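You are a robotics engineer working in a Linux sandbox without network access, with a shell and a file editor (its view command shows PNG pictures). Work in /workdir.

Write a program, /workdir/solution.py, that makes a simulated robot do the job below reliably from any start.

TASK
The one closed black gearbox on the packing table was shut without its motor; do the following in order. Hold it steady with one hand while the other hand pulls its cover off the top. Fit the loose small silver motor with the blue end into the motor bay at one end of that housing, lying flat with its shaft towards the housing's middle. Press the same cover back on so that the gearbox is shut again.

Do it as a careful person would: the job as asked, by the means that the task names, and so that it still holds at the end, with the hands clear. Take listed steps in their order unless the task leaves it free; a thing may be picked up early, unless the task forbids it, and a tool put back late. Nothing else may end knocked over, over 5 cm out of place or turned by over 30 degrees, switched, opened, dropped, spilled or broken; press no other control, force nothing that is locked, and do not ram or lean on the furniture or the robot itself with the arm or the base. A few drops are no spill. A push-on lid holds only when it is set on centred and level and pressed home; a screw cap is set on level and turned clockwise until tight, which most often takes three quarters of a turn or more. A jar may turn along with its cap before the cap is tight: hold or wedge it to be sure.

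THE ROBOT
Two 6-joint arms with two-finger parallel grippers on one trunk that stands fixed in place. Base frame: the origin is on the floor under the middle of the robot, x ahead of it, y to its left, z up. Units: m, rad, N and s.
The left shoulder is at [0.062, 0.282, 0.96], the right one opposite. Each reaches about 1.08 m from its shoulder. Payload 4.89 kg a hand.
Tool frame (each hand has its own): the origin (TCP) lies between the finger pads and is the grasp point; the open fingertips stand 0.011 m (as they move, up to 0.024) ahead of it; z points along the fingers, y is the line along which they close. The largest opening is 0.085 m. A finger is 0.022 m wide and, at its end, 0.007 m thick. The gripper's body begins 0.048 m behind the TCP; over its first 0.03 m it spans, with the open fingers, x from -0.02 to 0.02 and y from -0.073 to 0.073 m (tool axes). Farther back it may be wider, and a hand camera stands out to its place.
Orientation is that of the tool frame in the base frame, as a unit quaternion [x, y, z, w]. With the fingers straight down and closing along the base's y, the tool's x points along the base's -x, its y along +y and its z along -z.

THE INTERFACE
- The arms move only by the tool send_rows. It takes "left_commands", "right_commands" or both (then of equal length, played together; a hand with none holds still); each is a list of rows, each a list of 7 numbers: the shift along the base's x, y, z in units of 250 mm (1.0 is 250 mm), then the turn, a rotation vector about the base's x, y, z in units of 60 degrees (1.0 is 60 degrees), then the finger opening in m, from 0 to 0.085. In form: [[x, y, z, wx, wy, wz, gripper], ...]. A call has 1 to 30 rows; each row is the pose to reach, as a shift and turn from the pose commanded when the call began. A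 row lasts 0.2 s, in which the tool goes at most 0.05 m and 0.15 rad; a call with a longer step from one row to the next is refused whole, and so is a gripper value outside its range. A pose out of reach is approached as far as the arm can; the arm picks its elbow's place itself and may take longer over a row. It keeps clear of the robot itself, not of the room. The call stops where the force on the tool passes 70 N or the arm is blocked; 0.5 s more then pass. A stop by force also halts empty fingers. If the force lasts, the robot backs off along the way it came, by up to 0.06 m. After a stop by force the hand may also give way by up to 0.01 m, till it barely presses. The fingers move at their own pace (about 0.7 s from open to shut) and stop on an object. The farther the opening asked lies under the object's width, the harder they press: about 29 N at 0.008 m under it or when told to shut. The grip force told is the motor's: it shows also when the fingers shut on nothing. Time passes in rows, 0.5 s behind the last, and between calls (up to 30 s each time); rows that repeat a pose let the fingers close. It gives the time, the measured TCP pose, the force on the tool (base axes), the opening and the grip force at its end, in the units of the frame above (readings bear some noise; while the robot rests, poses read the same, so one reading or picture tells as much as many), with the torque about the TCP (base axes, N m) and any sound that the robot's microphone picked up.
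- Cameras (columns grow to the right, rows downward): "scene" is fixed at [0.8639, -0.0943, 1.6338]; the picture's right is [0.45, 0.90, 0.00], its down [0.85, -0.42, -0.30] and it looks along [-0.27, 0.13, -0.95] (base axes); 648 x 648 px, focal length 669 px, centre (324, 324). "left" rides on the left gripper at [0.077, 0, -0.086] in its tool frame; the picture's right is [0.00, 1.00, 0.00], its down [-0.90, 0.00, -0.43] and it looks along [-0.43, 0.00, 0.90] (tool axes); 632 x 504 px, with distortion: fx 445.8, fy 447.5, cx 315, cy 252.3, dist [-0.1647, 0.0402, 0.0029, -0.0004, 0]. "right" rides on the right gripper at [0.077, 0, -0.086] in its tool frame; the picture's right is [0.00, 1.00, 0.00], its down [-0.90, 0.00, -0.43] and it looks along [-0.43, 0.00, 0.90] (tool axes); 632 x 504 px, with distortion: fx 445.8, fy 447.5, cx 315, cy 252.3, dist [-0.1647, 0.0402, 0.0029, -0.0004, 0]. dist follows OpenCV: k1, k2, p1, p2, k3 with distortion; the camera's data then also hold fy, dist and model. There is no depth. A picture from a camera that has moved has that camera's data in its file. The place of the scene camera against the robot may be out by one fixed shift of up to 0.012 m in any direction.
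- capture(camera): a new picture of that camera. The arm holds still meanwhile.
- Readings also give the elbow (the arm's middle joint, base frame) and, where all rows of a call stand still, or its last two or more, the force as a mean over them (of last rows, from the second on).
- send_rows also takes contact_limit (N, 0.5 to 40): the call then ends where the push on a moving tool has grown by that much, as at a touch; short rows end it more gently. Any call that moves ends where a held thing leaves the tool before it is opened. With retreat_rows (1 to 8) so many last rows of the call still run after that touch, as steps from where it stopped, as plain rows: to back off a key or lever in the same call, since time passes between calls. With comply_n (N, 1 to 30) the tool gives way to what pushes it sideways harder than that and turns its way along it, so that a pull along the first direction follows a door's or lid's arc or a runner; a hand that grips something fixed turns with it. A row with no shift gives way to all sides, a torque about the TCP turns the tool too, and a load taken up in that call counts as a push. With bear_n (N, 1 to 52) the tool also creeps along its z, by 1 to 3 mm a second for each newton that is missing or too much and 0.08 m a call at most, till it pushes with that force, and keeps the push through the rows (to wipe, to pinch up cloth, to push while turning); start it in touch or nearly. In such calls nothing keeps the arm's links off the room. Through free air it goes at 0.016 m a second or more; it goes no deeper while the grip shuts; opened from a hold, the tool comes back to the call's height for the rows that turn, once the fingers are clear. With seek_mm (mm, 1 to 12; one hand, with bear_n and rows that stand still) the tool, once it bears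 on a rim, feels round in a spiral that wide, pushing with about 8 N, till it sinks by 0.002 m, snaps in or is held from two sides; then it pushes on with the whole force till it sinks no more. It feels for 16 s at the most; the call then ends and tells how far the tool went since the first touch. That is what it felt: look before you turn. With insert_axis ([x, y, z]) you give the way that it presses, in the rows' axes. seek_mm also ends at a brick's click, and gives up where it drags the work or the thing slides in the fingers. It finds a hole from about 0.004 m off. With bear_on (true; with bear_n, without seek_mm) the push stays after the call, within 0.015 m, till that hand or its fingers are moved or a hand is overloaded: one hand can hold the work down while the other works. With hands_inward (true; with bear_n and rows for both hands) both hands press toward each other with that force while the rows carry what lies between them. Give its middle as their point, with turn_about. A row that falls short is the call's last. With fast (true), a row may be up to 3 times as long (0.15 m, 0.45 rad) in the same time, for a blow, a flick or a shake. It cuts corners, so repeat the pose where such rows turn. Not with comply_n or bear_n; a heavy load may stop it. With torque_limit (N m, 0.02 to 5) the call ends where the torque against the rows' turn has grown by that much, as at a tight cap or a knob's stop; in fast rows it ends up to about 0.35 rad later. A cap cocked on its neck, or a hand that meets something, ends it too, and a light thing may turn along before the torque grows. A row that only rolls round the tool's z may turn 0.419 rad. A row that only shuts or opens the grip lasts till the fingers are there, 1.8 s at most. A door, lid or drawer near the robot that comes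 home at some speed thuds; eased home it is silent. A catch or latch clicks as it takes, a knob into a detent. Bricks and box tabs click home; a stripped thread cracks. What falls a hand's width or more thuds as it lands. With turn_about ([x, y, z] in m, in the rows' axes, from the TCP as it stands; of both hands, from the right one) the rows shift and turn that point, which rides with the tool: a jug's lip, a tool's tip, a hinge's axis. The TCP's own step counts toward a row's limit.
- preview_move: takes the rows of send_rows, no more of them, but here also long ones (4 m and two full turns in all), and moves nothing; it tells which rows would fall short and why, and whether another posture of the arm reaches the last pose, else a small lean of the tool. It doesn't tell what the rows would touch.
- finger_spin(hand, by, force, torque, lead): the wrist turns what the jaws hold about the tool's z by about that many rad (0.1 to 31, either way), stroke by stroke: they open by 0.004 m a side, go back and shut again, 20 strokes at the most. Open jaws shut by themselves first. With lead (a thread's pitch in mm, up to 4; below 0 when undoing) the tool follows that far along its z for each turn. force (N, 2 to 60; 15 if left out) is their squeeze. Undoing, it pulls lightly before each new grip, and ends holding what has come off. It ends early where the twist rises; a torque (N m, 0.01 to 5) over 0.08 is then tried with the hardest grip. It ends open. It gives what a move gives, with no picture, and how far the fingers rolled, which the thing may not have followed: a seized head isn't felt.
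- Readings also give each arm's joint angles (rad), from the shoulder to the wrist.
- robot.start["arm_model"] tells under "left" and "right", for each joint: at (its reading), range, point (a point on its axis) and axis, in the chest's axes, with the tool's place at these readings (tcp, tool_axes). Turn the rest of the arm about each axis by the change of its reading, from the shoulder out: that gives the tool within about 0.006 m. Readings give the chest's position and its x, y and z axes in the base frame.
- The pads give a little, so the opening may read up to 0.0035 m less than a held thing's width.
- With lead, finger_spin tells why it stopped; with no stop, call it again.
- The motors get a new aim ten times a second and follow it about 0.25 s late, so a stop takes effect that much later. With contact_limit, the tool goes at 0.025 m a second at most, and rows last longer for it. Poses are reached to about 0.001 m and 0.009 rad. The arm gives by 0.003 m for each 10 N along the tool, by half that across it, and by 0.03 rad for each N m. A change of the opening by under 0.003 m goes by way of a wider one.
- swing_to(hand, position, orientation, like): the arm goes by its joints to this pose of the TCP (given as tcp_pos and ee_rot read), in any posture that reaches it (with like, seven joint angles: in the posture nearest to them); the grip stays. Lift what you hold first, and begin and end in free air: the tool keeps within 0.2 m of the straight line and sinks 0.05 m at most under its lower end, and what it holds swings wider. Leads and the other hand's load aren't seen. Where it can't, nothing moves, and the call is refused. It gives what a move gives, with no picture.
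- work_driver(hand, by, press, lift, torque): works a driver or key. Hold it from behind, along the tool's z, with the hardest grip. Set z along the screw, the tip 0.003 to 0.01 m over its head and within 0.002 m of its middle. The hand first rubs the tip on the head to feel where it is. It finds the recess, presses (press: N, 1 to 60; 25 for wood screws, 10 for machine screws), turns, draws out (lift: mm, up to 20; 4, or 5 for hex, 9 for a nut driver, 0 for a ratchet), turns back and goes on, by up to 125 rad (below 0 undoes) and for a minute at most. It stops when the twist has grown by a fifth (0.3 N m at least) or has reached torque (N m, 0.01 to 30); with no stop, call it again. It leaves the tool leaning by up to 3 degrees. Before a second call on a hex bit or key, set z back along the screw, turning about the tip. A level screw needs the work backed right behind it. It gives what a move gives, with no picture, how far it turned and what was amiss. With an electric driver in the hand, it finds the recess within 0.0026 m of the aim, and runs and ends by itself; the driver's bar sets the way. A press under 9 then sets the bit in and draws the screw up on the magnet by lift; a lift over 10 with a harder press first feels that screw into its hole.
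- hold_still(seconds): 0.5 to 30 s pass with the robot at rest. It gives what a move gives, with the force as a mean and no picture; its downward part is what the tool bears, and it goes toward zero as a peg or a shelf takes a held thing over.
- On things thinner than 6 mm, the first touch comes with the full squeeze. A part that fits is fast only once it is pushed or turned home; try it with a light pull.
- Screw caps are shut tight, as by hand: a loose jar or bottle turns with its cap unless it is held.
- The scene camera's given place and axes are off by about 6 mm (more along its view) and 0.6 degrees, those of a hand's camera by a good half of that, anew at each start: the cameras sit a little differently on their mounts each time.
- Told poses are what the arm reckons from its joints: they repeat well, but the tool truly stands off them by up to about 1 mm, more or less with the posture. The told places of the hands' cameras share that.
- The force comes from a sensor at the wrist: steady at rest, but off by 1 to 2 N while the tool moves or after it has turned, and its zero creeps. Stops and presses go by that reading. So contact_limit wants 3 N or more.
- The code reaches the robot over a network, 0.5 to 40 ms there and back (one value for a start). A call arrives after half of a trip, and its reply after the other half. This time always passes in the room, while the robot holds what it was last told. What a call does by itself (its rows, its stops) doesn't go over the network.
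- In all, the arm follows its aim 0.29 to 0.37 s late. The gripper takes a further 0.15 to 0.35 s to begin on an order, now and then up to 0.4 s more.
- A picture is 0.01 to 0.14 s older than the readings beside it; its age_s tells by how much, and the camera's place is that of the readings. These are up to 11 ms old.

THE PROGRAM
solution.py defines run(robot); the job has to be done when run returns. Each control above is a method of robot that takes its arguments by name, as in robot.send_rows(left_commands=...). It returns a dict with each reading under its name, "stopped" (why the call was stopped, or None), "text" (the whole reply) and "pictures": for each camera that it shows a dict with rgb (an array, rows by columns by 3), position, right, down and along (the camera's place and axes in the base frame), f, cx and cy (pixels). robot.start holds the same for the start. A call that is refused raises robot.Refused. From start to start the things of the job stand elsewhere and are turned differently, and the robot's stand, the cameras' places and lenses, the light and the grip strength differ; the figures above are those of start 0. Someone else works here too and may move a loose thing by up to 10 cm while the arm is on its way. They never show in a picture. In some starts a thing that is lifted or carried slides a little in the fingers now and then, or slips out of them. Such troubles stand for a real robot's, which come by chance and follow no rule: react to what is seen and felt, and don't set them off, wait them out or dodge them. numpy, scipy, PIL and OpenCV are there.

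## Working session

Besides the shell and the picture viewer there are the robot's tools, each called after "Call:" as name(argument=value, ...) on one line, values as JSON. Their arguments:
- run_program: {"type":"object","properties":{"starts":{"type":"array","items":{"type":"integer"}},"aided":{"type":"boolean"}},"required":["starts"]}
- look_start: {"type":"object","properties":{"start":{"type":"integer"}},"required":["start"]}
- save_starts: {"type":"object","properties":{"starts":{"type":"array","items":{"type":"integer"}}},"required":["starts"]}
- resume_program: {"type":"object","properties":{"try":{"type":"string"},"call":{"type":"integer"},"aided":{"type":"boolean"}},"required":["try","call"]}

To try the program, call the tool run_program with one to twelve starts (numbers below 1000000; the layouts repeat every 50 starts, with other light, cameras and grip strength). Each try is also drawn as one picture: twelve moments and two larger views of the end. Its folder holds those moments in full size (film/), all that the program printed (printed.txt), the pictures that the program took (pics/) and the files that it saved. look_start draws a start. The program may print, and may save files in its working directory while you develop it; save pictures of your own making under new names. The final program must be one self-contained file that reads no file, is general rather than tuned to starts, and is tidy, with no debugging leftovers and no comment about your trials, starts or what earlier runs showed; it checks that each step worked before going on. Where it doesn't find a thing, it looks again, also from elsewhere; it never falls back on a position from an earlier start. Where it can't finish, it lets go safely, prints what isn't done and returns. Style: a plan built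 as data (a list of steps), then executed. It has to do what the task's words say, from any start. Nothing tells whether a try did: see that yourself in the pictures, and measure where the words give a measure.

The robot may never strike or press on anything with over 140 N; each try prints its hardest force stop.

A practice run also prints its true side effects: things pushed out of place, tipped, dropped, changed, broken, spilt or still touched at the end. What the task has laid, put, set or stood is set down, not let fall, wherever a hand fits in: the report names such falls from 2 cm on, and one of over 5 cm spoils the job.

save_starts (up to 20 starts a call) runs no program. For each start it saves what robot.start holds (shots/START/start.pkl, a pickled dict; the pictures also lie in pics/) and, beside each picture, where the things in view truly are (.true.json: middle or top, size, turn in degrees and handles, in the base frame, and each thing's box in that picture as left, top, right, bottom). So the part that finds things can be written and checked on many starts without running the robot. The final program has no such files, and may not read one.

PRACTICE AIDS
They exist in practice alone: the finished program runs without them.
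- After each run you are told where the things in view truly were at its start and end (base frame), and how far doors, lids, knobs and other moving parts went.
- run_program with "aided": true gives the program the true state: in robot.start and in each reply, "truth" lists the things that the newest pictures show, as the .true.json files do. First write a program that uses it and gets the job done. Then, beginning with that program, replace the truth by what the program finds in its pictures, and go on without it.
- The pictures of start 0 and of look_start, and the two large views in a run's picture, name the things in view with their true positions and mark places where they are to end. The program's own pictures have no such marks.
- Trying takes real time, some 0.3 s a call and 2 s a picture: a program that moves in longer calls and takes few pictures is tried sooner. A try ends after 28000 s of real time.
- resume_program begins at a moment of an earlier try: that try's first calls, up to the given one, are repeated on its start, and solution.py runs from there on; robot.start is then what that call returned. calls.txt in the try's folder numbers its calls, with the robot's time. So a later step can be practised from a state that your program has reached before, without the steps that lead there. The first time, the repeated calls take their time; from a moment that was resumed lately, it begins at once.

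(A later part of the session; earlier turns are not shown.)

```bash
cd /workdir && sed -n 1,470p src/p4_job.py
```

```text
# ---------------------------------------------------------------- the job

ATTEMPTS = 12
BENCH_HEIGHT = 0.76      # a table's customary height, which serves until the top is felt
EMPTY = 0.012            # fingers that shut further than this hold nothing
HOVER = 0.05             # the hand waits and looks this far back from a grip
CARRY_HEIGHT = 0.027     # a carried part passes over all the others
OVERHANG_START = 0.020   # along the gearbox: from here on it stands out over the edge
VISE_TIPS = 0.025        # along the gearbox: how far the holding fingers reach
VISE_TOP = 0.0085        # their upper edge stays under the seam between housing and cover
VISE_BACK = 0.04         # from this far back they are clear of the housing
OVER_BALANCE = 0.87      # leaned this far, a gearbox on its side falls on to its base
SEAT = (-0.0418, 0.0, 0.0024)   # the fitted motor's place in the housing

GEARBOX_GRIPS = [Grip(twist, tilt, -0.01, 0.003, 0.012, 0.05)
                 for twist in (0, np.pi) for tilt in np.radians([0, 8, 16, 24, 32])]
TIPPED_GRIPS = [Grip(0, tilt, 0.0, 0.008, 0.018, 0.045) for tilt in np.radians([0, 12, 24, 32])]
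LOOSE_COVER_GRIPS = [Grip(twist, tilt, along, 0.0015, 0.008, 0.04)
                     for twist in (0, np.pi) for tilt in np.radians([0, 15, 30])
                     for along in (-0.005, -0.045)]
LOOSE_MOTOR_GRIPS = [Grip(twist, tilt, 0.003 * abs(np.sin(twist)), 0.002, 0.0075,
                          0.038 + 0.016 * abs(np.sin(twist)))
                     for twist in np.radians(np.arange(-180, 180, 10))
                     for tilt in np.radians([0, 10, 20, 30, 35, 40])]
PRESSING_GRIPS = [Grip(twist, tilt, 0.0, 0.038, 0.04, 0.0)
                  for twist in np.radians([0, 90, 180, -90]) for tilt in np.radians([0, 15, 30])]
PULLING_GRIP = Grip(0, 0, 0.038, 0.0015, 0.006, 0.045)
FITTING_GRIP = Grip(0, 0, 0.002, 0.0055, 0.0075, 0.04)
LIFTING_OUT_GRIP = Grip(0, 0, -0.002, 0.0095, 0.011, 0.04)
LEANING_GRIP = Grip(0, 0, 0.0, 0.017, 0.023, 0.045)
CLOSING_GRIP = Grip(0, 0, 0.0, 0.0015, 0.006, 0.047)

Hold = namedtuple("Hold", "part grip width origin")


class Job:
    """What is known of the table and the parts, and the ways of handling them."""

    def __init__(self, robot):
        readings = dict(robot.start)
        self.left, self.right = Hand(robot, "left", readings), Hand(robot, "right", readings)
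        self.table = None
        self.site = None     # where the gearbox is worked on
        self.home = None     # where it stood before
        self.places = {}     # where each part that lies on the table was last seen
        self.held = None     # what the right hand holds
        self.motor_fitted = False
        self.mishaps = 0

    @property
    def clamped(self):
        """The housing counts as a part of its own while the left hand holds it."""
        return HOUSING in self.places

    # ---- keeping clear of things

    def gap(self, centres, radii, ignore):
        """The gap between spheres and the tall things, the other parts and the left hand."""
        gaps = [self.table.clearance(centres, radii)]
        for part, place in self.places.items():
            if part is not ignore:
                local = place.local(centres)
                nearest = np.clip(local, part.corners.min(axis=0), part.corners.max(axis=0))
                gaps.append(np.min(np.linalg.norm(local - nearest, axis=1) - radii))
        vise = hand_spheres(self.left.opening)
        others = self.left.point + vise[:, :3] @ self.left.axes.T
        distances = np.linalg.norm(centres[:, None] - others, axis=2) - vise[:, 3]
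        return min(*gaps, np.min(distances.min(axis=1) - radii))

    def clearance(self, pose, opening, ignore=None):
        """The gap between the right hand, with what it holds, and everything else."""
        spheres = hand_spheres(opening)
        gap = self.gap(pose.point + spheres[:, :3] @ pose.axes.T, spheres[:, 3], ignore)
        if self.held:
            corners = self.held_place(pose).carry(self.held.part.corners)
            gap = min(gap, self.table.clearance(corners, 0.0))
        return gap

    def elbow_room(self, part, place):
        """The gap between a part at this place and everything else, the table's edges too."""
        corners = place.carry(part.corners)
        depth, across, _ = self.table.corner.local(place.point)
        return min(self.gap(corners, 0.0, part), depth - 0.04, -across - 0.04)

    def detours(self, start, goal, loaded):
        """Straight on, by the table's front strip or, with an empty hand, over everything."""
        def in_front(pose):
            depth = self.table.corner.local(pose.point)[0]
            return pose.moved(-heading(self.table.corner.yaw) * max(depth - 0.1, 0.0))

        def above(pose):
            height = self.table.corner.local(pose.point)[2]
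            return self.within_reach(pose.moved(UP * (Table.TALLEST + 0.06 - height)))

        yield from ([], [in_front(start)], [in_front(goal)], [in_front(start), in_front(goal)])
        if not loaded:
            yield [above(start), above(goal)]

    def route(self, start, goal, opening, loaded):
        """Poses from start to goal that keep clear of things, or None. A load goes slowly."""
        ends = min(self.clearance(start, opening), self.clearance(goal, opening))
        best, best_gap = None, min(ends - MM, 0.002)
        for vias in self.detours(start, goal, loaded):
            legs = [a.line_to(b, 0.015 if loaded else 0.03)
                    for a, b in zip([start] + vias, vias + [goal])]
            if None not in legs:
                poses = sum(legs, [])
                gap = min(self.clearance(pose, opening) for pose in poses)
                if gap > min(ends - MM, 0.02):
                    return poses
                if gap > best_gap:
                    best, best_gap = poses, gap
        return best

    def travel(self, goal):
        """Take the right hand to a pose, and stop there."""
        poses = self.route(self.right.pose, goal, self.right.grip, self.held is not None)
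        if poses is None:
            raise Trouble("there is no free way for the right hand")
        stopped = self.right.follow([(pose.point, pose.axes) for pose in poses + poses[-1:]])
        self.check_hold()
        if stopped or np.linalg.norm(self.right.point - goal.point) > 0.008:
            raise Trouble("the right hand was stopped on its way")

    def rise(self, height):
        """Go straight up until the right hand is this high over the table."""
        missing = self.table.corner.point[2] + height - self.right.told[0][2]
        if missing > 0:
            self.travel(self.right.pose.moved(UP * missing))

    def within_reach(self, pose):
        """The pose, drawn towards the shoulder until the arm reaches it easily."""
        inward = unit((SHOULDERS["right"] - pose.point) * (1, 1, 0))
        for pull in np.arange(0, 0.3, 0.01):
            joints = pose.moved(inward * pull).joints
            if joints is not None and joints[2] > 0.35:
                return pose.moved(inward * pull)
        raise Trouble("a pose is out of the right arm's reach")

    # ---- finding the parts

    def on_open_table(self, points):
        reached = np.linalg.norm((points - SHOULDERS["right"])[..., :2], axis=-1) < 1.12
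        if self.clamped:
            reached &= ~HOUSING.near(self.places[HOUSING], points, 5 * MM)
        return reached & self.table.holds(points) & (self.table.room(points) > 0)

    def spot(self, view, part, middle, radius):
        return view.find(part, middle, radius, self.table, self.on_open_table)

    def overviews(self):
        """Views of the whole table, from one place after another."""
        corner = self.table.corner
        self.right.set_grip(0.085)
        for depth, across in ((0.02, -0.2), (0.02, -0.45), (0.02, -0.68),
                              (0.1, -0.55), (0.1, -0.32), (0.1, -0.1)):
            self.travel(self.within_reach(Pose(corner.at(depth, across, 0.3), corner.yaw, 0.15)))
            view = self.right.look()
            self.table.add(view)
            yield view, corner.at(0.2, across)

    def search(self, part):
        """Look all over the table. A part that does not lie flat is first seen to."""
        blue = tipped = None
        for view, middle in self.overviews():
            place = self.spot(view, part, middle, 0.35)
            if place is not None:
                return place
            if part is MOTOR and blue is None:
                blue = view.blue_spot(middle, 0.2, self.on_open_table)
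            if part is GEARBOX and tipped is None:
                tipped = self.spot(view, TIPPED, middle, 0.35)
        self.set_upright(tipped)
        if blue is not None:
            self.drag(MOTOR, Place(blue, self.site.yaw))
            raise Trouble("the motor did not lie flat on the table")
        raise Trouble(f"the {part.name} is nowhere to be seen")

    def look_for(self, part):
        """See where a part lies: from here if it is near its last place, else from elsewhere.

        Other loose parts that show beside it are noted too.
        """
        last = self.places.pop(part, None)
        if part is GEARBOX:
            last = self.places.pop(TIPPED, last)
        place = None
        if last is not None:
            view = self.right.look()
            place = self.spot(view, part, last.point, 0.13)
            if part is GEARBOX and place is None:
                self.set_upright(self.spot(view, TIPPED, last.point, 0.13))
            for other in self.places.keys() - {HOUSING}:
                self.places[other] = self.spot(view, other, last.point, 0.13) or self.places[other]
                if DEBUG: dbg_place(self, other, self.places[other], 'other')
        self.places[part] = place or self.search(part)
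        if DEBUG: dbg_place(self, part, self.places[part])
        return self.places[part]

    def look_down_on(self, place):
        """A view from straight above the wide end of a gearbox half."""
        wide_end = GEARBOX.corners[:, 0].min()
        self.travel(Pose(place.at(wide_end + CAMERA_BEHIND, 0, 0.065), place.yaw, 0))
        return self.right.look().keep_to(self.table)

    def measure(self, part):
        """The exact place of the gearbox or of one of its halves."""
        for _ in range(3):
            guess = self.places[part]
            place, match = self.look_down_on(guess).fit_wide_end(part, guess)
            if DEBUG: print('   measure', part.name, round(match, 2)); dbg_place(self, part, place)
            if match < 0.7:
                break
            self.places[part] = place
            if place.distance(guess) < 2.5 * MM:
                return place
        raise Trouble(f"the {part.name} is not seen where it was")

    # ---- picking and placing

    def held_place(self, pose):
        """Where the held part is when the hand is at this pose."""
        upright = Place(np.zeros(3), pose.yaw - self.held.grip.twist)
        return Place(pose.point - self.held.grip.pose(upright).point, upright.yaw)

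    def plan_grip(self, part, grips, targets):
        """The easiest grip that can take the part from its place to one of the targets."""
        def strain(pose, opening):
            joints = [pose.joints, pose.backed(HOVER).joints, pose.moved(UP * CARRY_HEIGHT).joints]
            gap = min(self.clearance(at, opening, part) for at in (pose, pose.backed(HOVER)))
            if gap < 3 * MM or any(q is None for q in joints):
                return np.inf
            return 1.5 * max(0, 0.5 - joints[0][2]) + 40 * max(0, 0.015 - gap)

        def cost(grip):
            skew = abs(wrap(4 * grip.twist)) / 4
            awkward = grip.tilt + 2 * skew + 0.6 * abs(np.sin(grip.twist)) + 0.02 * abs(grip.twist)
            return awkward + strain(grip.pose(self.places[part]), grip.opening)

        for effort, grip in sorted((cost(grip), grip) for grip in grips):
            if effort == np.inf:
                break
            start = grip.pose(self.places[part]).moved(UP * CARRY_HEIGHT)
            for target in targets:
                goal = grip.pose(target)
                if strain(goal, grip.opening) < 0.5 and self.route(
                        start, goal.moved(UP * CARRY_HEIGHT), grip.opening, loaded=True):
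                    return grip, target
        return None

    def approach(self, part, grips, targets):
        """Hover over a part and look, until it is seen lying still under the hand.

        Returns a grip and a target, or None if no grip will do where the part lies.
        """
        for _ in range(ATTEMPTS):
            if part not in self.places:
                self.look_for(part)
            expected, plan = self.places[part], self.plan_grip(part, grips, targets)
            if plan is None:
                return None
            self.right.set_grip(plan[0].opening)
            self.travel(plan[0].pose(expected).backed(HOVER))
            hovering = self.right.point
            seen = self.look_for(part)
            if (seen.distance(expected) < 0.01 and abs(wrap(seen.yaw - expected.yaw)) < 0.2
                    and np.linalg.norm(self.right.point - hovering) < MM):
                return (self.plan_grip(part, [plan[0]], targets)
                        or self.plan_grip(part, grips, targets))
        raise Trouble(f"the {part.name} is not seen at one place twice")

    def grasp(self, part, grip, place, width=None):
        """Go down on a part and shut the fingers on it."""
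        pose = grip.pose(place)
        self.right.set_grip(grip.opening)
        self.travel(pose.backed(HOVER * 0.7))
        if self.right.move(pose.point, pose.axes, step=0.005, contact_limit=8):
            raise Trouble(f"the fingers touched something beside the {part.name}")
        self.right.settle(pose.point, pose.axes)
        opening = self.right.set_grip(0.0)
        if DEBUG: print('   grasp', part.name, np.round(grip, 3), opening, 'err', (self.right.point - pose.point).round(4))
        if opening < EMPTY or (width is not None and abs(opening - width) > 3 * MM):
            raise Trouble(f"the fingers did not close on the {part.name} as they should")
        self.held = Hold(part, grip, opening, place)
        self.places.pop(part, None)

    def check_hold(self):
        if self.held and self.right.opening < EMPTY:
            raise Trouble(f"the {self.held.part.name} slipped out of the fingers")

    def carry(self, target):
        """Take the held part to a point above the target."""
        goal = self.held.grip.pose(target)
        self.rise(goal.point[2] - target.point[2] + CARRY_HEIGHT)
        if DEBUG: dbg_fault(self, target)
        self.travel(goal.moved(UP * CARRY_HEIGHT))

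    def set_down(self, expect_room=True):
        """Lower the held part until something bears it, let go, and draw back."""
        def height():
            pose = self.right.pose._replace(point=self.right.point)
            return self.table.corner.local(self.held_place(pose).point)[2]

        if not self.right.shift(-UP * (height() - 2 * MM), step=0.004, rest=0, contact_limit=5):
            self.right.feel(-UP * 5 * MM)
        if DEBUG: print('   down', self.held.part.name, round(height() * 1000, 1))
        self.check_hold()
        if expect_room and not self.motor_fitted and height() > 0.012:
            self.places.pop(MOTOR, None)
            raise Trouble(f"something lies where the {self.held.part.name} was to go")
        self.release()

    def release(self, opening=None):
        """Open the fingers, note that what they held lies under them, and draw back."""
        if self.held:
            place = self.held_place(self.right.pose)
            self.places[self.held.part] = place.shifted(up=-self.table.corner.local(place.point)[2])
            opening, self.held = opening or self.held.grip.opening, None
        self.right.set_grip(opening)
        pose = self.right.pose
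        height = self.table.corner.local(pose.point)[2]
        self.right.go(pose.backed(np.clip(0.085 - height, 0.0, HOVER)).point, pose.axes, step=0.015)

    def recover(self):
        """After a mishap: take back what is still held, and get the open hand up and clear."""
        if self.held and self.right.set_grip(0.0) > EMPTY:
            self.carry(self.held.origin)
            self.set_down(expect_room=False)
        elif self.table is not None:
            self.release(max(self.right.grip, 0.04))

    def let_go(self):
        """Put down what is held where it is, and open both hands."""
        if self.held and self.right.opening > EMPTY:
            self.set_down(expect_room=False)
        self.right.set_grip(max(self.right.grip, 0.04))
        if self.clamped:
            self.unclamp()

    def drag(self, part, place):
        """Press on a part with the shut fingertips, and slide it to where it has more room."""
        def room(shift):
            return sum(self.elbow_room(part, Place(place.point + share * shift, place.yaw))
                       for share in (0.5, 1.0))

        self.places[part] = place
        shifts = sorted((0.05 * heading(angle) for angle in np.radians(np.arange(0, 360, 30))),
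                        key=room, reverse=True)
        plan = self.plan_grip(part, PRESSING_GRIPS,
                              [Place(place.point + shift, place.yaw) for shift in shifts[:3]])
        if plan is None:
            raise Trouble(f"the {part.name} lies out of reach")
        grip, target = plan
        self.rise(0.085)
        self.right.set_grip(0.0)
        self.travel(grip.pose(place).backed(HOVER / 2))
        self.travel(grip.pose(place))
        touched = self.right.feel(-UP * 0.032)
        if DEBUG: print('   drag', part.name, touched, self.right.point, self.right.force, target.point - place.point)
        if touched:
            self.right.wipe(target.point - place.point)
            self.places[part] = target
        if DEBUG: print('   dragged', self.right.point, self.right.force)
        self.rise(0.085)
        self.right.set_grip(0.05)
        if DEBUG: dbg_truth(self, 'after drag')

    def relocate(self, part, grips, targets, tolerance):
        """Move a part across the table, and see that it lies at the target."""
        plan = self.approach(part, grips, targets)
        if plan is None:
            self.drag(part, self.search(part))
            raise Trouble(f"the {part.name} could not be gripped where it lay")
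        grip, target = plan
        self.grasp(part, grip, self.places[part], None if part is MOTOR else part.width)
        if part is GEARBOX and self.home is None:
            self.home = self.held.origin
        self.carry(target)
        self.right.settle(*self.right.told)
        self.set_down()
        place = self.look_for(part)
        if place.distance(target) > tolerance or (
                part in (GEARBOX, COVER) and abs(wrap(place.yaw - target.yaw)) > 10 * tolerance):
            raise Trouble(f"the {part.name} did not come to lie where it should")

    def find_base(self, place):
        """Look along a tipped gearbox from both ends. Returns its place, base on the left."""
        ways, signs = [place, place.reversed()], []
        for way in ways:
            self.travel(Pose(way.at(-0.058, 0, 0.1), way.yaw, 0))
            signs.append(self.right.look().base_on_left(way))
        if np.ptp(signs) < 0.12:
            raise Trouble("it is not seen on which side the tipped gearbox has its base")
        return ways[np.argmax(signs)]

    def lean_over(self, place):
        """Lean the tipped gearbox, held above this place, to its left and let it settle."""
        hand = self.right
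        point, axes = hand.told
        edge, lean = place.at(0, TIPPED.width / 2), turn(-OVER_BALANCE * heading(place.yaw))
        hand.move(edge + UP * 0.008 + lean @ (point - UP * CARRY_HEIGHT - edge), lean @ axes)
        hand.feel(-UP * 0.012)
        if DEBUG: print('   leaned', hand.point, hand.opening, hand.force)
        self.held = None
        self.places[GEARBOX] = place.shifted(across=WIDE)
        hand.set_grip(TIPPED.width + 0.006)
        hand.shift(-HOVER * hand.axes[:, 2], step=0.005)
        hand.go(point + UP * 0.02, axes)

    def set_upright(self, sighting):
        """If the gearbox was sighted on its side, roll it on to its base; the step starts anew."""
        if sighting is None:
            return
        self.places[TIPPED] = sighting
        spots = [spot for spot in self.free_spots(TIPPED) if spot.yaw == self.site.yaw]
        self.relocate(TIPPED, TIPPED_GRIPS, spots, 0.04)
        place = self.find_base(self.places[TIPPED])
        base_in_front = Place(place.point, self.site.yaw)
        self.grasp(TIPPED, LEANING_GRIP, place, TIPPED.width)
        self.carry(base_in_front)
        self.lean_over(base_in_front)
        raise Trouble("the gearbox lay on its side")

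    def free_spots(self, part):
        """Places near the work site where a part is easy to grip, the handiest first."""
        corner = self.table.corner
        spots = [corner.at(depth, across)
                 for across in (-0.21, -0.25, -0.29, -0.33, -0.37) for depth in (0.14, 0.1, 0.18)]
        others = [place for other, place in self.places.items() if other is not part]
        free = [spot for spot in spots
                if all(np.abs(place.local(spot)[:2] / (0.125, 0.08)).max() > 1 for place in others)]
        twists = np.radians([0, -30, 30, -60, -90, 60, -120, -150, 90, 180, 120, 150])
        return [Place(spot, self.site.yaw + twist) for spot in free[:3] for twist in twists]

    def stage(self, part):
        grips = LOOSE_MOTOR_GRIPS if part is MOTOR else LOOSE_COVER_GRIPS
        self.relocate(part, grips, self.free_spots(part), 0.04)

    def fetch(self, part, grip, target, width):
        """Pick a part up with the given grip, if need be by way of a handier place."""
        if self.approach(part, [grip], [target]) is None:
            self.stage(part)
            if self.approach(part, [grip], [target]) is None:
                raise Trouble(f"the {part.name} cannot be gripped as it has to be")
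        self.grasp(part, grip, self.places[part], width)

    # ---- the holding hand

    def vise_pose(self, place, back=0.0, up=0.0):
        """The left hand lies level and points at the housing's narrow end, its camera on top."""
        edge = -self.table.corner.local(place.point)[1]
        tips = max(VISE_TIPS, edge + 4 * MM)
        ahead = heading(place.yaw)
        return (place.at(tips + tip_reach(0) + back, 0, VISE_TOP - 0.011 + up),
                frame(-ahead, np.cross(UP, ahead)))

    def unclamp(self):
        self.left.set_grip(0.045)
        if self.clamped:
            self.places[GEARBOX] = self.places.pop(HOUSING)
        self.left.go(*self.vise_pose(self.site, back=VISE_BACK), step=0.01)


# ---------------------------------------------------------------- the steps

def find_table(job):
    """See the table's corner with the left hand's camera, then take that hand aside."""
    for hand in (job.right, job.left):
```

```bash
cd /workdir && sed -n 170,298p src/p2_vision.py; cat src/dbg.py
```

```text
        grid = middle + np.stack([*np.meshgrid(span, span), np.zeros((len(span),) * 2)], -1)
        seen = self.flatten(self.seen, grid)
        bare = (np.clip(2 * self.flatten(self.cue(part), grid) - 0.5, 0, 1) - 0.5) * seen
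        blue = self.flatten(self.blue, grid) * seen
        eye = self.position - middle

        def stencil(pieces, yaw):
            image = np.zeros((2 * size + 1,) * 2, np.uint8)
            for piece in pieces:
                rays = piece @ turn(UP * yaw).T - eye
                corners = ((eye - rays * eye[2] / rays[:, 2:])[:, :2] / cell + size) * 16
                cv2.fillConvexPoly(image, cv2.convexHull(corners.astype(np.int32)), 1, shift=4)
            return image

        def mean(image, mask):
            return cv2.filter2D(image, -1, (mask / max(np.abs(mask).sum(), 1)).astype(np.float32))

        best, best_yaw = np.full(bare.shape, -9.0), np.zeros(bare.shape)
        for yaw in np.radians(np.arange(0, 360, 7.5)):
            inside = stencil(part.pieces, yaw)
            gap = cv2.distanceTransform(1 - inside, cv2.DIST_L2, 5) * cell
            around = (gap > cell) & (gap < 0.004 + 2 * cell)
            score = 2 * mean(bare, around - inside.astype(float))
            if part is MOTOR:
                end = stencil([BLUE_END], yaw)
                if heading(yaw) @ eye > 0:
                    end &= 1 - stencil([CAN], yaw)
                score += 0.5 * (mean(blue, end) - mean(blue, inside - end))
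            best_yaw[score > best] = yaw
            best = np.maximum(best, score)
        best[~allowed(grid) | (np.linalg.norm(grid - middle, axis=-1) > radius)] = -9
        while best.max() > 0.3:
            row, column = np.unravel_index(np.argmax(best), best.shape)
            yield Place(grid[row, column], best_yaw[row, column]), best[row, column]
            cv2.circle(best, (int(column), int(row)), int(0.03 / cell), -9, -1)

    def shows_blue(self, place):
        middle = BLUE_END.mean(axis=0)
        pixels = self.project(place.carry(0.85 * BLUE_END + 0.15 * middle))
        return self.read(self.blue, pixels).mean() > 0.1

    def base_on_left(self, place):
        """How clearly a tipped gearbox has its base on the left (above 0) or on the right.

        One wall of the housing is notched at its end. Seen along the gearbox, the table
        shows through the far end's upper wall or through the near end's lower wall.
        """
        def table_shows(end, side, height):
            notch = block(end * np.arange(45, 61), side * np.arange(2, 7), (height,))
            wood = self.read(self.wood * self.seen, self.project(place.carry(notch)))
            return np.clip(4 * wood - 0.6, 0, 1).mean()

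        if DEBUG: print('   notch', [round(float(table_shows(end, side, height)), 2) for end, height in ((1, 23), (-1, 4)) for side in (1, -1)])
        return sum(side * table_shows(end, side, height)
                   for end, height in ((1, 23), (-1, 4)) for side in (1, -1))

    def blue_spot(self, middle, radius, allowed):
        """Where the motor's blue end is, however the motor lies, or None."""
        span = np.arange(-radius, radius, MM)
        grid = middle + np.stack([*np.meshgrid(span, span), np.full((len(span),) * 2, 0.012)], -1)
        blue = cv2.GaussianBlur(self.flatten(self.blue * self.seen, grid), (0, 0), 4)
        blue *= allowed(grid)
        if DEBUG: print('   blue', blue.max().round(2), grid[np.unravel_index(np.argmax(blue), blue.shape)])
        if blue.max() < 0.15:
            return None
        return grid[np.unravel_index(np.argmax(blue), blue.shape)] - UP * 0.012

    def find(self, part, middle, radius, table, allowed):
        """The part's place, or None if nothing in the picture fits it well.

        The ends of a tipped gearbox look alike; it is said to point away from the camera.
        """
        def fit_on_table(guess):
            return self.fit_part(part, guess, lambda at: table.holds(guess.carry(at), 4 * MM),
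                                 doubt=2 * MM if part is MOTOR else 4 * MM)

        self.keep_to(table)
        for rough, _ in islice(self.matches(part, middle, radius, 2.5 * MM, allowed), 3):
            for guess, likeness in self.matches(part, rough.point, 0.012, 1.0 * MM, allowed):
                if part is MOTOR:
                    place, match, share = fit_on_table(guess)
                    good = likeness > 0.8 and share > 0.5 and self.shows_blue(place)
                else:
                    fits = fit_on_table(guess), fit_on_table(guess.reversed())
                    place, match, share = max(fits, key=lambda fit: fit[1])
                    good = match > (0.73 if part is TIPPED else 0.8) and share > 0.65
                if part is TIPPED and place.local(self.position)[0] > 0:
                    place = place.reversed()
                if DEBUG: print('   cand', part.name, place.point.round(4), round(np.degrees(place.yaw), 1), 'like %.2f %.2f match %.2f share %.2f' % (_, likeness, match, share), good)
                if good and allowed(place.point[None]):
                    return place
        return None

    def fit_wide_end(self, part, guess):
        """The place of a gearbox half by its wide part alone, and how well that matches."""
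        return self.fit_part(part, guess, lambda points: points[:, 0] < 0.01, 4 * MM)[:2]

    def fit_held(self, part, hand, offset):
        """Where a gearbox half truly hangs in an upright hand that took it at this offset.

        Returns the tool's offset and tilt against the part, and how well that matches.
        """
        def placed(points, values):
            hanging = points @ turn((0, values[3], values[4])).T + values[:3]
            return hand.point + (hanging - offset) @ aim(0.0) @ hand.axes.T

        values, match, _ = self.fit(self.wood, part.face, placed, np.zeros(5),
                                    [0.01, 0.001, 0.005, 0.2, 0.02], [40, 25, 12, 6, 3, 3],
                                    lambda points: points[:, 0] < -0.015)
        if DEBUG: print('   held', (values * [1000, 1000, 1000, 57.3, 57.3]).round(1), round(match, 2))
        return (offset - values[:3] * (1, 0, 1)) @ turn((0, values[3], 0)), values[3], match

    def camera_error(self, hand):
        """How far the camera sits off its nominal mount, from where the finger pads appear."""
        gap, tip = hand.opening / 2, tip_reach(hand.opening)

        def placed(points, shift):
            return hand.point + (points - shift) @ hand.axes.T

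        def usable(points):
            x, y, z = points.T
            inner = np.abs(y) < gap + 0.2 * MM
            at_tip = z > tip - 0.2 * MM
            return np.where(at_tip, np.where(inner, np.abs(x) < 7 * MM, np.abs(y) < gap + 5 * MM),
                            inner & (np.abs(z - tip + 14 * MM) < 10 * MM))

        shift, match, _ = self.fit(self.wood, finger_pads(hand.opening), placed, np.zeros(3),
                                   [0.01] * 3, [40, 25, 12, 6, 3, 3], usable)
        return shift, match


DEBUG = True
np.set_printoptions(precision=4, suppress=True, linewidth=200)
COUNT = [0]
def dbg_reply(hand, reply):
    for l in reply['text'].split('\n'):
        if not l.startswith(('time', 'left_', 'right_', 'chest', 'left joints', 'right joints')): print('   >>', reply['time'], hand.side, l.replace('the force on the tool changed by as much as was asked; the commanded pose now lies on the row', 'CONTACT')[:45 if 'was asked' in l else 220], hand.point, hand.opening)
def dbg_picture(hand, reply):
    import pickle
    COUNT[0] += 1
    pickle.dump({'pic': reply['pictures'][hand.side], 'shift': hand.camera_shift, 'side': hand.side, 'read': {k: v for k, v in hand.readings.items() if k not in ('pictures', 'arm_model')}}, open('p%02d.pkl' % COUNT[0], 'wb'))
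    print('   picture', COUNT[0], hand.readings['time'])
def dbg_place(job, part, place, tag="place"):
    name = {'gearbox': 'closed gearbox', 'tipped gearbox': 'closed gearbox', 'housing': 'closed gearbox', 'cover': 'gearbox cover', 'motor': 'toy motor'}[part.name]
    out = ''
    for t in job.right.readings.get('truth') or []:
        if t['name'] == name:
            true = Place(np.array(t['centre']), np.radians(t['yaw'])).shifted(-0.0043 if part is MOTOR else 0)
            out = 'err %s %.1f tilt %s z %.3f' % ((true.local(place.point)[:2] * 1000).round(1), np.degrees(wrap(place.yaw - true.yaw)), t['tilt'], t['centre'][2])
    print('   ' + tag, part.name, place.point, round(np.degrees(place.yaw), 1), out)

import builtins
LOG = open('log.txt', 'w')
def print(*a):
    builtins.print(*a, file=LOG, flush=True)
    if not str(a[0]).startswith(('  ', '==')): builtins.print(*a)

CHAOS = {}
SIDE = [1]
RNG = [None]
def dbg_truth(job, tag):
    job.right.picture()
    print('   TRUTH', tag, [(t['name'][-5:], t['centre'], t['yaw'], t['tilt'], t['foot_top_z']) for t in job.right.readings.get('truth') or [] if t['name'] in ('toy motor', 'gearbox cover', 'closed gearbox')])
def dbg_fault(job, target):
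    name = job.held.part.name
    print('   carry', name)
    if RNG[0] is None: RNG[0] = np.random.default_rng(int(job.table.corner.point[0] * 1e9) % 100000)
    if name == 'gearbox' and CHAOS.get('tip_home' if job.motor_fitted else 'tip', 0) > 0:
        CHAOS['tip_home' if job.motor_fitted else 'tip'] -= 1
        return dbg_tip(job, target)
    near = job.clamped and target.distance(job.places[HOUSING]) < 0.05
    key = name + ('_near' if near else '')
    if CHAOS.get(key, 0) <= 0 or RNG[0].random() < 0.2: return
    CHAOS[key] -= 1
    hand = job.right
    goal = job.held.grip.pose(target).moved(UP * CARRY_HEIGHT)
    poses = job.route(hand.pose, goal, hand.grip, True)
    poses += poses[-1:] * 3
    k = len(poses) - int(RNG[0].integers(4, 8)) if near else int(RNG[0].integers(0, len(poses) - 3))
    poses, k = poses[:30], max(0, min(k, 27))
    rows = [[*((p.point - hand.told[0]) / 0.25), *(turn_between(hand.told[1], p.axes) / (np.pi / 3)), 0.0 if i < k else 0.04] for i, p in enumerate(poses)]
    hand.readings.update(hand.robot.send_rows(right_commands=rows))
    hand.told = (hand.point, hand.axes)
    hand.shift(UP * 0.02); hand.set_grip(0.0)
    dbg_truth(job, 'dropped %s row %d of %d' % (key, k, len(poses)))
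    job.check_hold()

SKEW = {}
_grasp = Job.grasp
def dbg_grasp(self, part, grip, place, width=None):
    key = {id(CLOSING_GRIP): 'cover', id(FITTING_GRIP): 'motor'}.get(id(grip))
    if RNG[0] is None: RNG[0] = np.random.default_rng(int(self.table.corner.point[0] * 1e9) % 100000)
    if not key or SKEW.get(key, 0) <= 0: return _grasp(self, part, grip, place, width)
    SKEW[key] -= 1
    tilt = np.radians(RNG[0].uniform(7, 14)) * RNG[0].choice([-1, 1])
    along, up = RNG[0].uniform(-0.005, 0.005), RNG[0].uniform(0, 0.002)
    print('   SKEW', key, round(np.degrees(tilt), 1), round(along * 1000, 1), round(up * 1000, 1))
    class Skewed(Grip):
        def pose(s, place):
            pose = Grip.pose(s, place)
            contact = pose.point + pose.axes @ (0, 0, 0.0237)
            return Pose(contact - aim(pose.yaw, tilt) @ (0, 0, 0.0237) + heading(pose.yaw) * along + UP * (up + (0.011 * abs(np.sin(tilt)) if key == 'cover' else 0)), pose.yaw, tilt)
    _grasp(self, part, Skewed(*grip), place, width)
    self.held = self.held._replace(grip=grip)
Job.grasp = dbg_grasp

def dbg_mislead(job):
    rng = np.random.default_rng(int(job.table.corner.point[0] * 1e9) % 100000)
    for part in (GEARBOX, MOTOR):
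        for _ in range(100):
            p = job.places[part]
            q = Place(p.point + rng.uniform(0.04, 0.1) * heading(rng.uniform(0, 7)), p.yaw + rng.uniform(-0.5, 0.5))
            if job.elbow_room(part, q) > 0.02: break
        job.places[part] = q
        print('   SKEW misled', part.name, p.point, q.point)

def dbg_tip(job, target):
    hand, rng = job.right, RNG[0]
    poses = [hand.pose] + job.route(hand.pose, job.held.grip.pose(target).moved(UP * CARRY_HEIGHT), hand.grip, True)
    for _ in range(200):
        pose = poses[int(rng.integers(0, len(poses)))]
        place = job.held_place(pose).shifted(up=-CARRY_HEIGHT)
        side = SIDE[0] if _ < 150 else -SIDE[0]
        R, edge = turn(-side * heading(place.yaw) * np.radians(64)), place.at(0, side * 0.013)
        high = pose.point + UP * (0.012 - CARRY_HEIGHT)
        point, axes = edge + UP * 0.008 + R @ (high - edge), R @ pose.axes
        sp = hand_spheres(0.03)
        if (joint_angles('right', point, axes) is not None and joint_angles('right', point - 0.05 * axes[:, 2], axes) is not None and job.table.corner.local(place.point)[1] < -0.08
            and min(job.gap(p + sp[:, :3] @ axes.T, sp[:, 3], None) for p in (point, point - 0.05 * axes[:, 2])) > 0.01 and job.elbow_room(GEARBOX, place) > 0.025): break
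    else:
        print('   SKEW no tip'); return
    SIDE[0] = -side
    print('   SKEW side', side)
    job.travel(pose)
    hand.move(high - UP * 0.012, step=0.01)
    hand.set_grip(0.04); hand.move(high, rest=2); hand.set_grip(0.0)
    hand.move(high + UP * 0.02)
    hand.move(point, axes, rest=2)
    hand.feel(-UP * 0.014)
    print('   SKEW lean', hand.point - point)
    hand.set_grip(0.03)
    hand.shift(-0.05 * axes[:, 2], step=0.006)
    hand.move(pose.point + UP * 0.03, pose.axes)
    hand.set_grip(0.0)
    dbg_truth(job, 'tipped')
    job.check_hold()

def dbg_cover(job, tag):
    if TRACE: dbg_truth(job, tag)
TRACE = False
```

Call:
resume_program(try="041_start48", call=163, aided=true)

```text
start 48: the program ran to its end; ended at 1689 s after 876 calls; force stops 0; side effects: none; picture: runs/059_start48/film.png
truly, at the start (base frame, m): closed gearbox middle [0.693, -0.056, 0.765], turned 45.0 degrees; toy motor middle [0.537, 0.109, 0.768], turned -15.0 degrees; motor bay top [0.666, -0.084, 0.762], turned 45.0 degrees; top left spares cabinet drawer middle [0.861, 0.148, 1.008], slid to 0.0 (shut 0.0, open 0.125); second left spares cabinet drawer middle [0.861, 0.148, 0.935], slid to 0.0 (shut 0.0, open 0.125); third left spares cabinet drawer middle [0.861, 0.148, 0.862], slid to 0.0 (shut 0.0, open 0.125); gearbox cover middle [0.693, -0.056, 0.776], turned 45.0 degrees; second second spares cabinet drawer middle [0.929, 0.079, 0.935], slid to 0.0 (shut 0.0, open 0.125); bottom left spares cabinet drawer middle [0.861, 0.148, 0.789], slid to 0.0 (shut 0.0, open 0.125); third second spares cabinet drawer middle [0.929, 0.079, 0.862], slid to 0.0 (shut 0.0, open 0.125); packing box middle [1.054, -0.304, 0.79], turned -42.0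 degrees; bottom second spares cabinet drawer middle [0.929, 0.079, 0.789], slid to 0.0 (shut 0.0, open 0.125)
truly, at the end (base frame, m): closed gearbox middle [0.661, 0.029, 0.765], turned 100.0 degrees; toy motor middle [0.667, -0.008, 0.77], turned 100.0 degrees; motor bay top [0.668, -0.009, 0.762], turned 100.0 degrees; gearbox cover middle [0.661, 0.029, 0.776], turned 100.0 degrees; third left spares cabinet drawer middle [0.861, 0.148, 0.862], slid to 0.0 (shut 0.0, open 0.125); bottom left spares cabinet drawer middle [0.861, 0.148, 0.789], slid to 0.0 (shut 0.0, open 0.125); second left spares cabinet drawer middle [0.861, 0.148, 0.935], slid to 0.0 (shut 0.0, open 0.125); third second spares cabinet drawer middle [0.929, 0.079, 0.862], slid to 0.0 (shut 0.0, open 0.125); bottom second spares cabinet drawer middle [0.929, 0.079, 0.789], slid to 0.0 (shut 0.0, open 0.125); top left spares cabinet drawer middle [0.861, 0.148, 1.008], slid to 0.0 (shut 0.0, open 0.125); second second spares cabinet drawer middle [0.929, 0.079, 0.935], slid to 0.0 (shut 0.0, open 0.125); third third spares cabinet drawer middle [0.998, 0.011, 0.862], slid to 0.0 (shut 0.0, open 0.125); bottom third spares cabinet drawer middle [0.998, 0.011, 0.789], slid to 0.0 (shut 0.0, open 0.125); second third spares cabinet drawer middle [0.998, 0.011, 0.935], slid to 0.0 (shut 0.0, open 0.125); third right spares cabinet drawer middle [1.067, -0.058, 0.862], slid to 0.0 (shut 0.0, open 0.125); bottom right spares cabinet drawer middle [1.067, -0.058, 0.789], slid to 0.0 (shut 0.0, open 0.125)
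truly, parts that move: top left spares cabinet drawer slides from 0 (shut) to 125 (open) mm: 0 at the start, 0 to 0 on the way, 0 at the end; second left spares cabinet drawer slides from 0 (shut) to 125 (open) mm: 0 at the start, 0 to 0 on the way, 0 at the end; third left spares cabinet drawer slides from 0 (shut) to 125 (open) mm: 0 at the start, 0 to 0 on the way, 0 at the end; second second spares cabinet drawer slides from 0 (shut) to 125 (open) mm: 0 at the start, 0 to 0 on the way, 0 at the end; bottom left spares cabinet drawer slides from 0 (shut) to 125 (open) mm: 0 at the start, 0 to 0 on the way, 0 at the end; third second spares cabinet drawer slides from 0 (shut) to 125 (open) mm: 0 at the start, 0 to 0 on the way, 0 at the end; bottom second spares cabinet drawer slides from 0 (shut) to 125 (open) mm: 0 at the start, 0 to 0 on the way, 0 at the end; bottom third spares cabinet drawer slides from 0 (shut) to 125 (open) mm: 0 at the start, 0 to 0 on the way, 0 at the end
cycles 75 pops 0
```

```bash
cd /workdir && cp bak/solution_039.py solution.py && cut -c1-150 runs/059_start48/log.txt | head -80; ls runs/041_start48 runs/041_start48/* | head -80
```

```text
0 both 5 [-1.  -0.3 -0.7] 1.8  False 6.4 5 7.4 -0.1 []
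1 both 5 [-0.7  0.5  0.1] -0.6  False 7.3 6 8.9 0.2 []
2 cover slip []
3 both 3 [-0.2  0.4 -0.2] 0.1  False 3.1 4 6.5 2.1 []
4 both 1 [1.7 0.1 0.1] 0.4  False -0.5 7 8.9 0.3 []
5 cover -1 [ 1.6  1.4 -0.5] -1.7  False 0.0 5 5.0 -0.3 []
6 both 0 [1.7 0.1 0.3] 0.7  False -0.3 6 9.0 0.1 []
7 both 3 [ 0.6 -0.1  0.3] -1.1  False 3.0 4 6.6 1.8 []
8 cover 2 [ 0.5  1.3 -0.2] -1.1  False 0.1 4 5.1 0.9 []
9 both -3 [ 1.9 -0.2  0.4] -1.9  False 2.4 6 9.5 0.4 []
10 both 0 [ 2.1 -1.   0. ] 1.2  False 0.3 5 6.1 0.3 []
11 cover slip []
12 both 2 [ 1.3 -0.1 -0.1] -0.1  False 0.1 4 6.7 0.5 []
13 both 5 [-2.1 -1.1 -0.7] 1.2  False 4.3 7 11.7 1.1 []
14 cover 3 [ 3.  -0.  -0.2] 0.5  False 2.1 6 8.7 0.1 []
15 both 1 [-2.5 -0.6  0.5] 0.4  False -0.3 6 7.1 -0.1 []
16 both 0 [-0.6 -0.5  0.3] -0.1  True 0.9 None 0.9 13.8 []
17 cover 0 [-1.5 -0.1 -0.3] 0.2  False -0.1 6 7.7 -0.8 []
18 both slip []
19 both -5 [-0.4  0.  -0.1] -0.7  False 5.0 5 9.5 2.3 []
20 cover -3 [-1.6 -1.1 -0.1] 0.4  False 1.2 5 9.5 1.6 []
21 both -2 [1.3 1.7 0.1] -0.5  False 0.3 7 11.4 0.8 []
22 both -3 [-2.1  0.7 -0.3] 0.4  False 1.1 4 8.7 2.5 []
23 cover -5 [ 1.8 -0.1 -0.3] 1.7  False 3.7 7 9.2 0.4 []
24 both -5 [ 0.1 -0.5 -0. ] -0.2  False 5.5 4 9.0 2.7 []
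25 both 3 [ 1.6 -0.5 -0.2] -0.5  False 1.7 7 10.1 -0.3 []
26 cover 5 [-1.2 -0.1  0.2] 1.3  False 5.9 7 9.5 0.3 []
27 both 3 [ 1.1 -0.3  0.6] -0.0  False 3.5 4 6.4 1.7 []
28 both 0 [-1.9 -0.6  0.1] -0.4  False 0.1 7 9.5 -0.4 []
29 cover -2 [-3.1  0.5 -0.3] 1.7  False 0.3 7 10.1 0.1 []
30 both 2 [ 2.2 -1.   0.1] -0.9  False -0.4 6 10.3 1.5 []
31 both slip []
32 cover 3 [ 1.3 -0.1 -0.4] -0.8  False 1.8 7 9.8 0.3 []
33 both -3 [-4.2  0.5 -0.1] -0.3  False 8.0 6 14.0 3.0 []
34 both 2 [ 1.3  0.2 -0.3] 0.3  False -0.3 4 5.9 1.1 []
35 cover -2 [-1.8  0.7  0.2] -2.0  False 0.0 5 7.0 0.6 []
36 both 5 [-2.5  0.8  0.2] -1.1  False 6.8 5 7.2 0.7 []
37 both -5 [ 0.2 -0.2  0.5] 0.7  False 5.7 7 12.2 1.0 []
38 cover -1 [ 1.2 -1.4  0.1] 0.9  False -0.7 6 7.9 0.1 []
39 both slip []
40 both -5 [ 2.9 -1.3  0.2] -0.6  False 7.7 4 8.6 2.8 []
41 cover -2 [-1.7  0.9  0.1] -1.7  False 0.5 4 7.0 1.6 []
42 both slip []
43 both 2 [-0.5  0.5  0.1] 0.3  True 0.7 None 0.7 15.2 []
44 cover -2 [ 2.4  1.  -0.4] 2.3  False -0.8 5 6.6 0.5 []
45 both slip []
46 both -1 [-1.2 -1.3  0.3] -0.6  False -0.3 6 9.7 0.7 []
47 cover 0 [5.7 1.5 0.3] -0.5  False 0.3 7 9.4 0.4 []
48 both -5 [-4.6  0.1 -0.2] -1.3  False 5.3 6 10.9 2.3 []
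49 both 3 [1.1 0.1 0. ] 0.8  False 3.1 7 9.2 0.3 []
50 cover -1 [-2.5 -1.2 -0.1] 0.8  False -0.1 5 7.9 0.5 []
51 both -1 [ 1.3 -0.8 -0.1] -0.8  False -0.3 5 6.4 0.2 []
52 both 1 [ 3.7  0.6 -0.2] -0.8  False -0.2 7 9.3 0.1 []
53 cover -3 [-2.9  0.3 -0.4] -0.4  False 0.6 5 8.5 1.5 []
54 both -1 [-1.  -0.9 -0.5] -1.0  False 0.0 4 4.7 0.5 []
55 both 0 [-0.6  0.   0.5] 0.8  False -0.1 5 6.0 0.1 []
56 cover -5 [ 1.5 -0.5  0.4] 0.5  False 3.6 4 9.2 2.8 []
57 both slip []
58 both -5 [-3.9 -0.7 -0.3] 0.5  False 3.7 5 10.4 1.9 []
59 cover 0 [ 5.3 -0.3  0.3] 0.1  False -0.6 4 4.1 0.5 []
60 both 1 [-2.3 -1.3 -0.2] 0.8  False -0.2 5 7.0 0.1 []
61 both slip []
62 cover -2 [ 2.7 -0.4 -0. ] -1.0  False -0.4 5 7.1 0.4 []
63 both -5 [ 0.8 -0.1  0.1] 0.4  False 5.2 7 12.0 0.1 []
64 both slip []
65 cover 1 [-3.4  0.1  0.1] -1.0  False -0.2 5 6.8 0.4 []
66 both 0 [-2.2  0.8 -0.2] 0.1  False -0.5 6 7.0 -0.4 []
67 both -3 [-0.9 -1.3 -0.2] 0.8  False 3.0 5 8.7 1.8 []
68 cover 2 [ 0.5 -0.8  0. ] 0.7  False 0.7 5 6.1 0.7 []
69 both -3 [ 3.8 -0.1 -0.3] -1.6  False 0.3 4 7.9 1.7 []
70 both -5 [-0.1  0.7  0.1] 1.6  False 5.2 6 9.6 1.0 []
71 cover slip []
72 both -2 [2.9 0.8 0.3] -0.2  False 0.5 4 7.8 1.6 []
73 both -3 [-2.2  0.  -0.2] 0.1  False 2.0 7 11.5 0.1 []
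74 cover 1 [ 0.6  0.8 -0.4] 0.9  False -0.2 7 8.7 -0.3 []
runs/041_start48/calls.txt
runs/041_start48/film.png
runs/041_start48/printed.txt
runs/041_start48/solution.py

runs/041_start48:
calls.txt
film
film.png
pics
printed.txt
solution.py

runs/041_start48/film:
00_0s.png
01_25s.png
02_41s.png
03_60s.png
04_81s.png
05_100s.png
06_119s.png
07_142s.png
08_169s.png
09_201s.png
10_237s.png
11_279s.png

runs/041_start48/pics:
000_left.json
000_left.png
000_right.json
000_right.png
000_scene.json
000_scene.png
005_left.json
005_left.png
011_right.json
011_right.png
019_right.json
019_right.png
023_right.json
023_right.png
025_right.json
025_right.png
028_right.json
028_right.png
038_right.json
038_right.png
054_right.json
054_right.png
058_right.json
058_right.png
081_right.json
081_right.png
084_right.json
084_right.png
086_right.json
086_right.png
094_right.json
094_right.png
108_right.json
108_right.png
111_right.json
111_right.png
113_right.json
113_right.png
116_right.json
116_right.png
141_right.json
141_right.png
149_right.json
149_right.png
153_right.json
153_right.png
162_right.json
162_right.png
177_right.json
177_right.png
196_right.json
196_right.png
```

```bash
cd /workdir && sed -n 128,175p runs/041_start48/calls.txt | cut -c1-220; cat dev/probe_lift.py | tail -40
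```

```text
128 220.8 s send_rows
129 221.9 s send_rows
130 223.8 s send_rows
131 225.1 s send_rows
132 227.0 s send_rows
133 227.0 s capture
134 228.4 s send_rows
135 229.7 s send_rows
136 231.0 s send_rows
137 232.3 s send_rows
138 235.2 s send_rows
139 237.1 s send_rows
140 238.1 s send_rows
141 239.8 s send_rows
142 241.5 s send_rows
143 243.2 s send_rows
144 245.1 s send_rows
145 246.4 s send_rows
146 247.6 s send_rows
147 247.6 s capture
148 249.5 s send_rows
149 250.6 s send_rows
150 253.1 s send_rows
151 254.2 s send_rows
152 255.5 s send_rows
153 256.8 s send_rows
154 258.6 s send_rows
155 259.9 s send_rows
156 265.2 s send_rows
157 266.3 s send_rows
158 267.6 s send_rows
159 268.9 s send_rows
160 271.0 s send_rows
161 272.8 s send_rows
162 274.7 s send_rows
163 276.4 s send_rows
164 276.4 s capture
165 278.6 s send_rows
    class Spy:
        def send_rows(self, **kw):
            r = send(**kw)
            for l in r["text"].split("\n"):
                if l.startswith("heard"):
                    print("   ", r["time"], l)
            return r

    def show(tag):
        found = {}
        for camera in ("scene", "right"):
            for thing in robot.capture(camera=camera).get("truth", []):
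                if thing["name"] in ("closed gearbox", "gearbox cover"):
                    found[thing["name"]] = thing
        print(tag, [(t["centre"], t["yaw"], t["tilt"], t["foot_top_z"]) for _, t in sorted(found.items())])
        return found

    hand = Hand(Spy(), "right", readings)
    print("at", readings["time"], hand.point, hand.opening, hand.force, readings["right_torque"])
    box = show("start")["closed gearbox"]
    if hand.opening < 0.03:
        hand.grip = 0.0
        if box["foot_top_z"][0] > 0.765:
            hand.shift(-UP * (box["foot_top_z"][0] - 0.7615), step=0.004)
        hand.set_grip(0.05)
        hand.go(hand.pose.backed(0.05).point, hand.pose.axes, step=0.015)
        box = show("let go")["closed gearbox"]
    for _ in range(3):
        place = Place(np.array([*box["centre"][:2], 0.76]), np.radians(box["yaw"]))
        pose = Grip(0, hand.pose.tilt, -0.012, 0.0135, 0.017, 0.045).pose(place)
        hand.set_grip(0.045)
        hand.go(pose.backed(0.05).point, pose.axes)
        hand.settle(pose.point, pose.axes)
        print("width", hand.set_grip(0.0))
        hand.shift(UP * 0.008, step=0.003, rest=2)
        found = show("lifted by the cover, width %s" % hand.opening)
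        box = found["closed gearbox"]
        if found["gearbox cover"]["centre"][2] > 0.780:
            print("COVER IS", "FAST" if box["centre"][2] > 0.769 else "LOOSE")
            return
```

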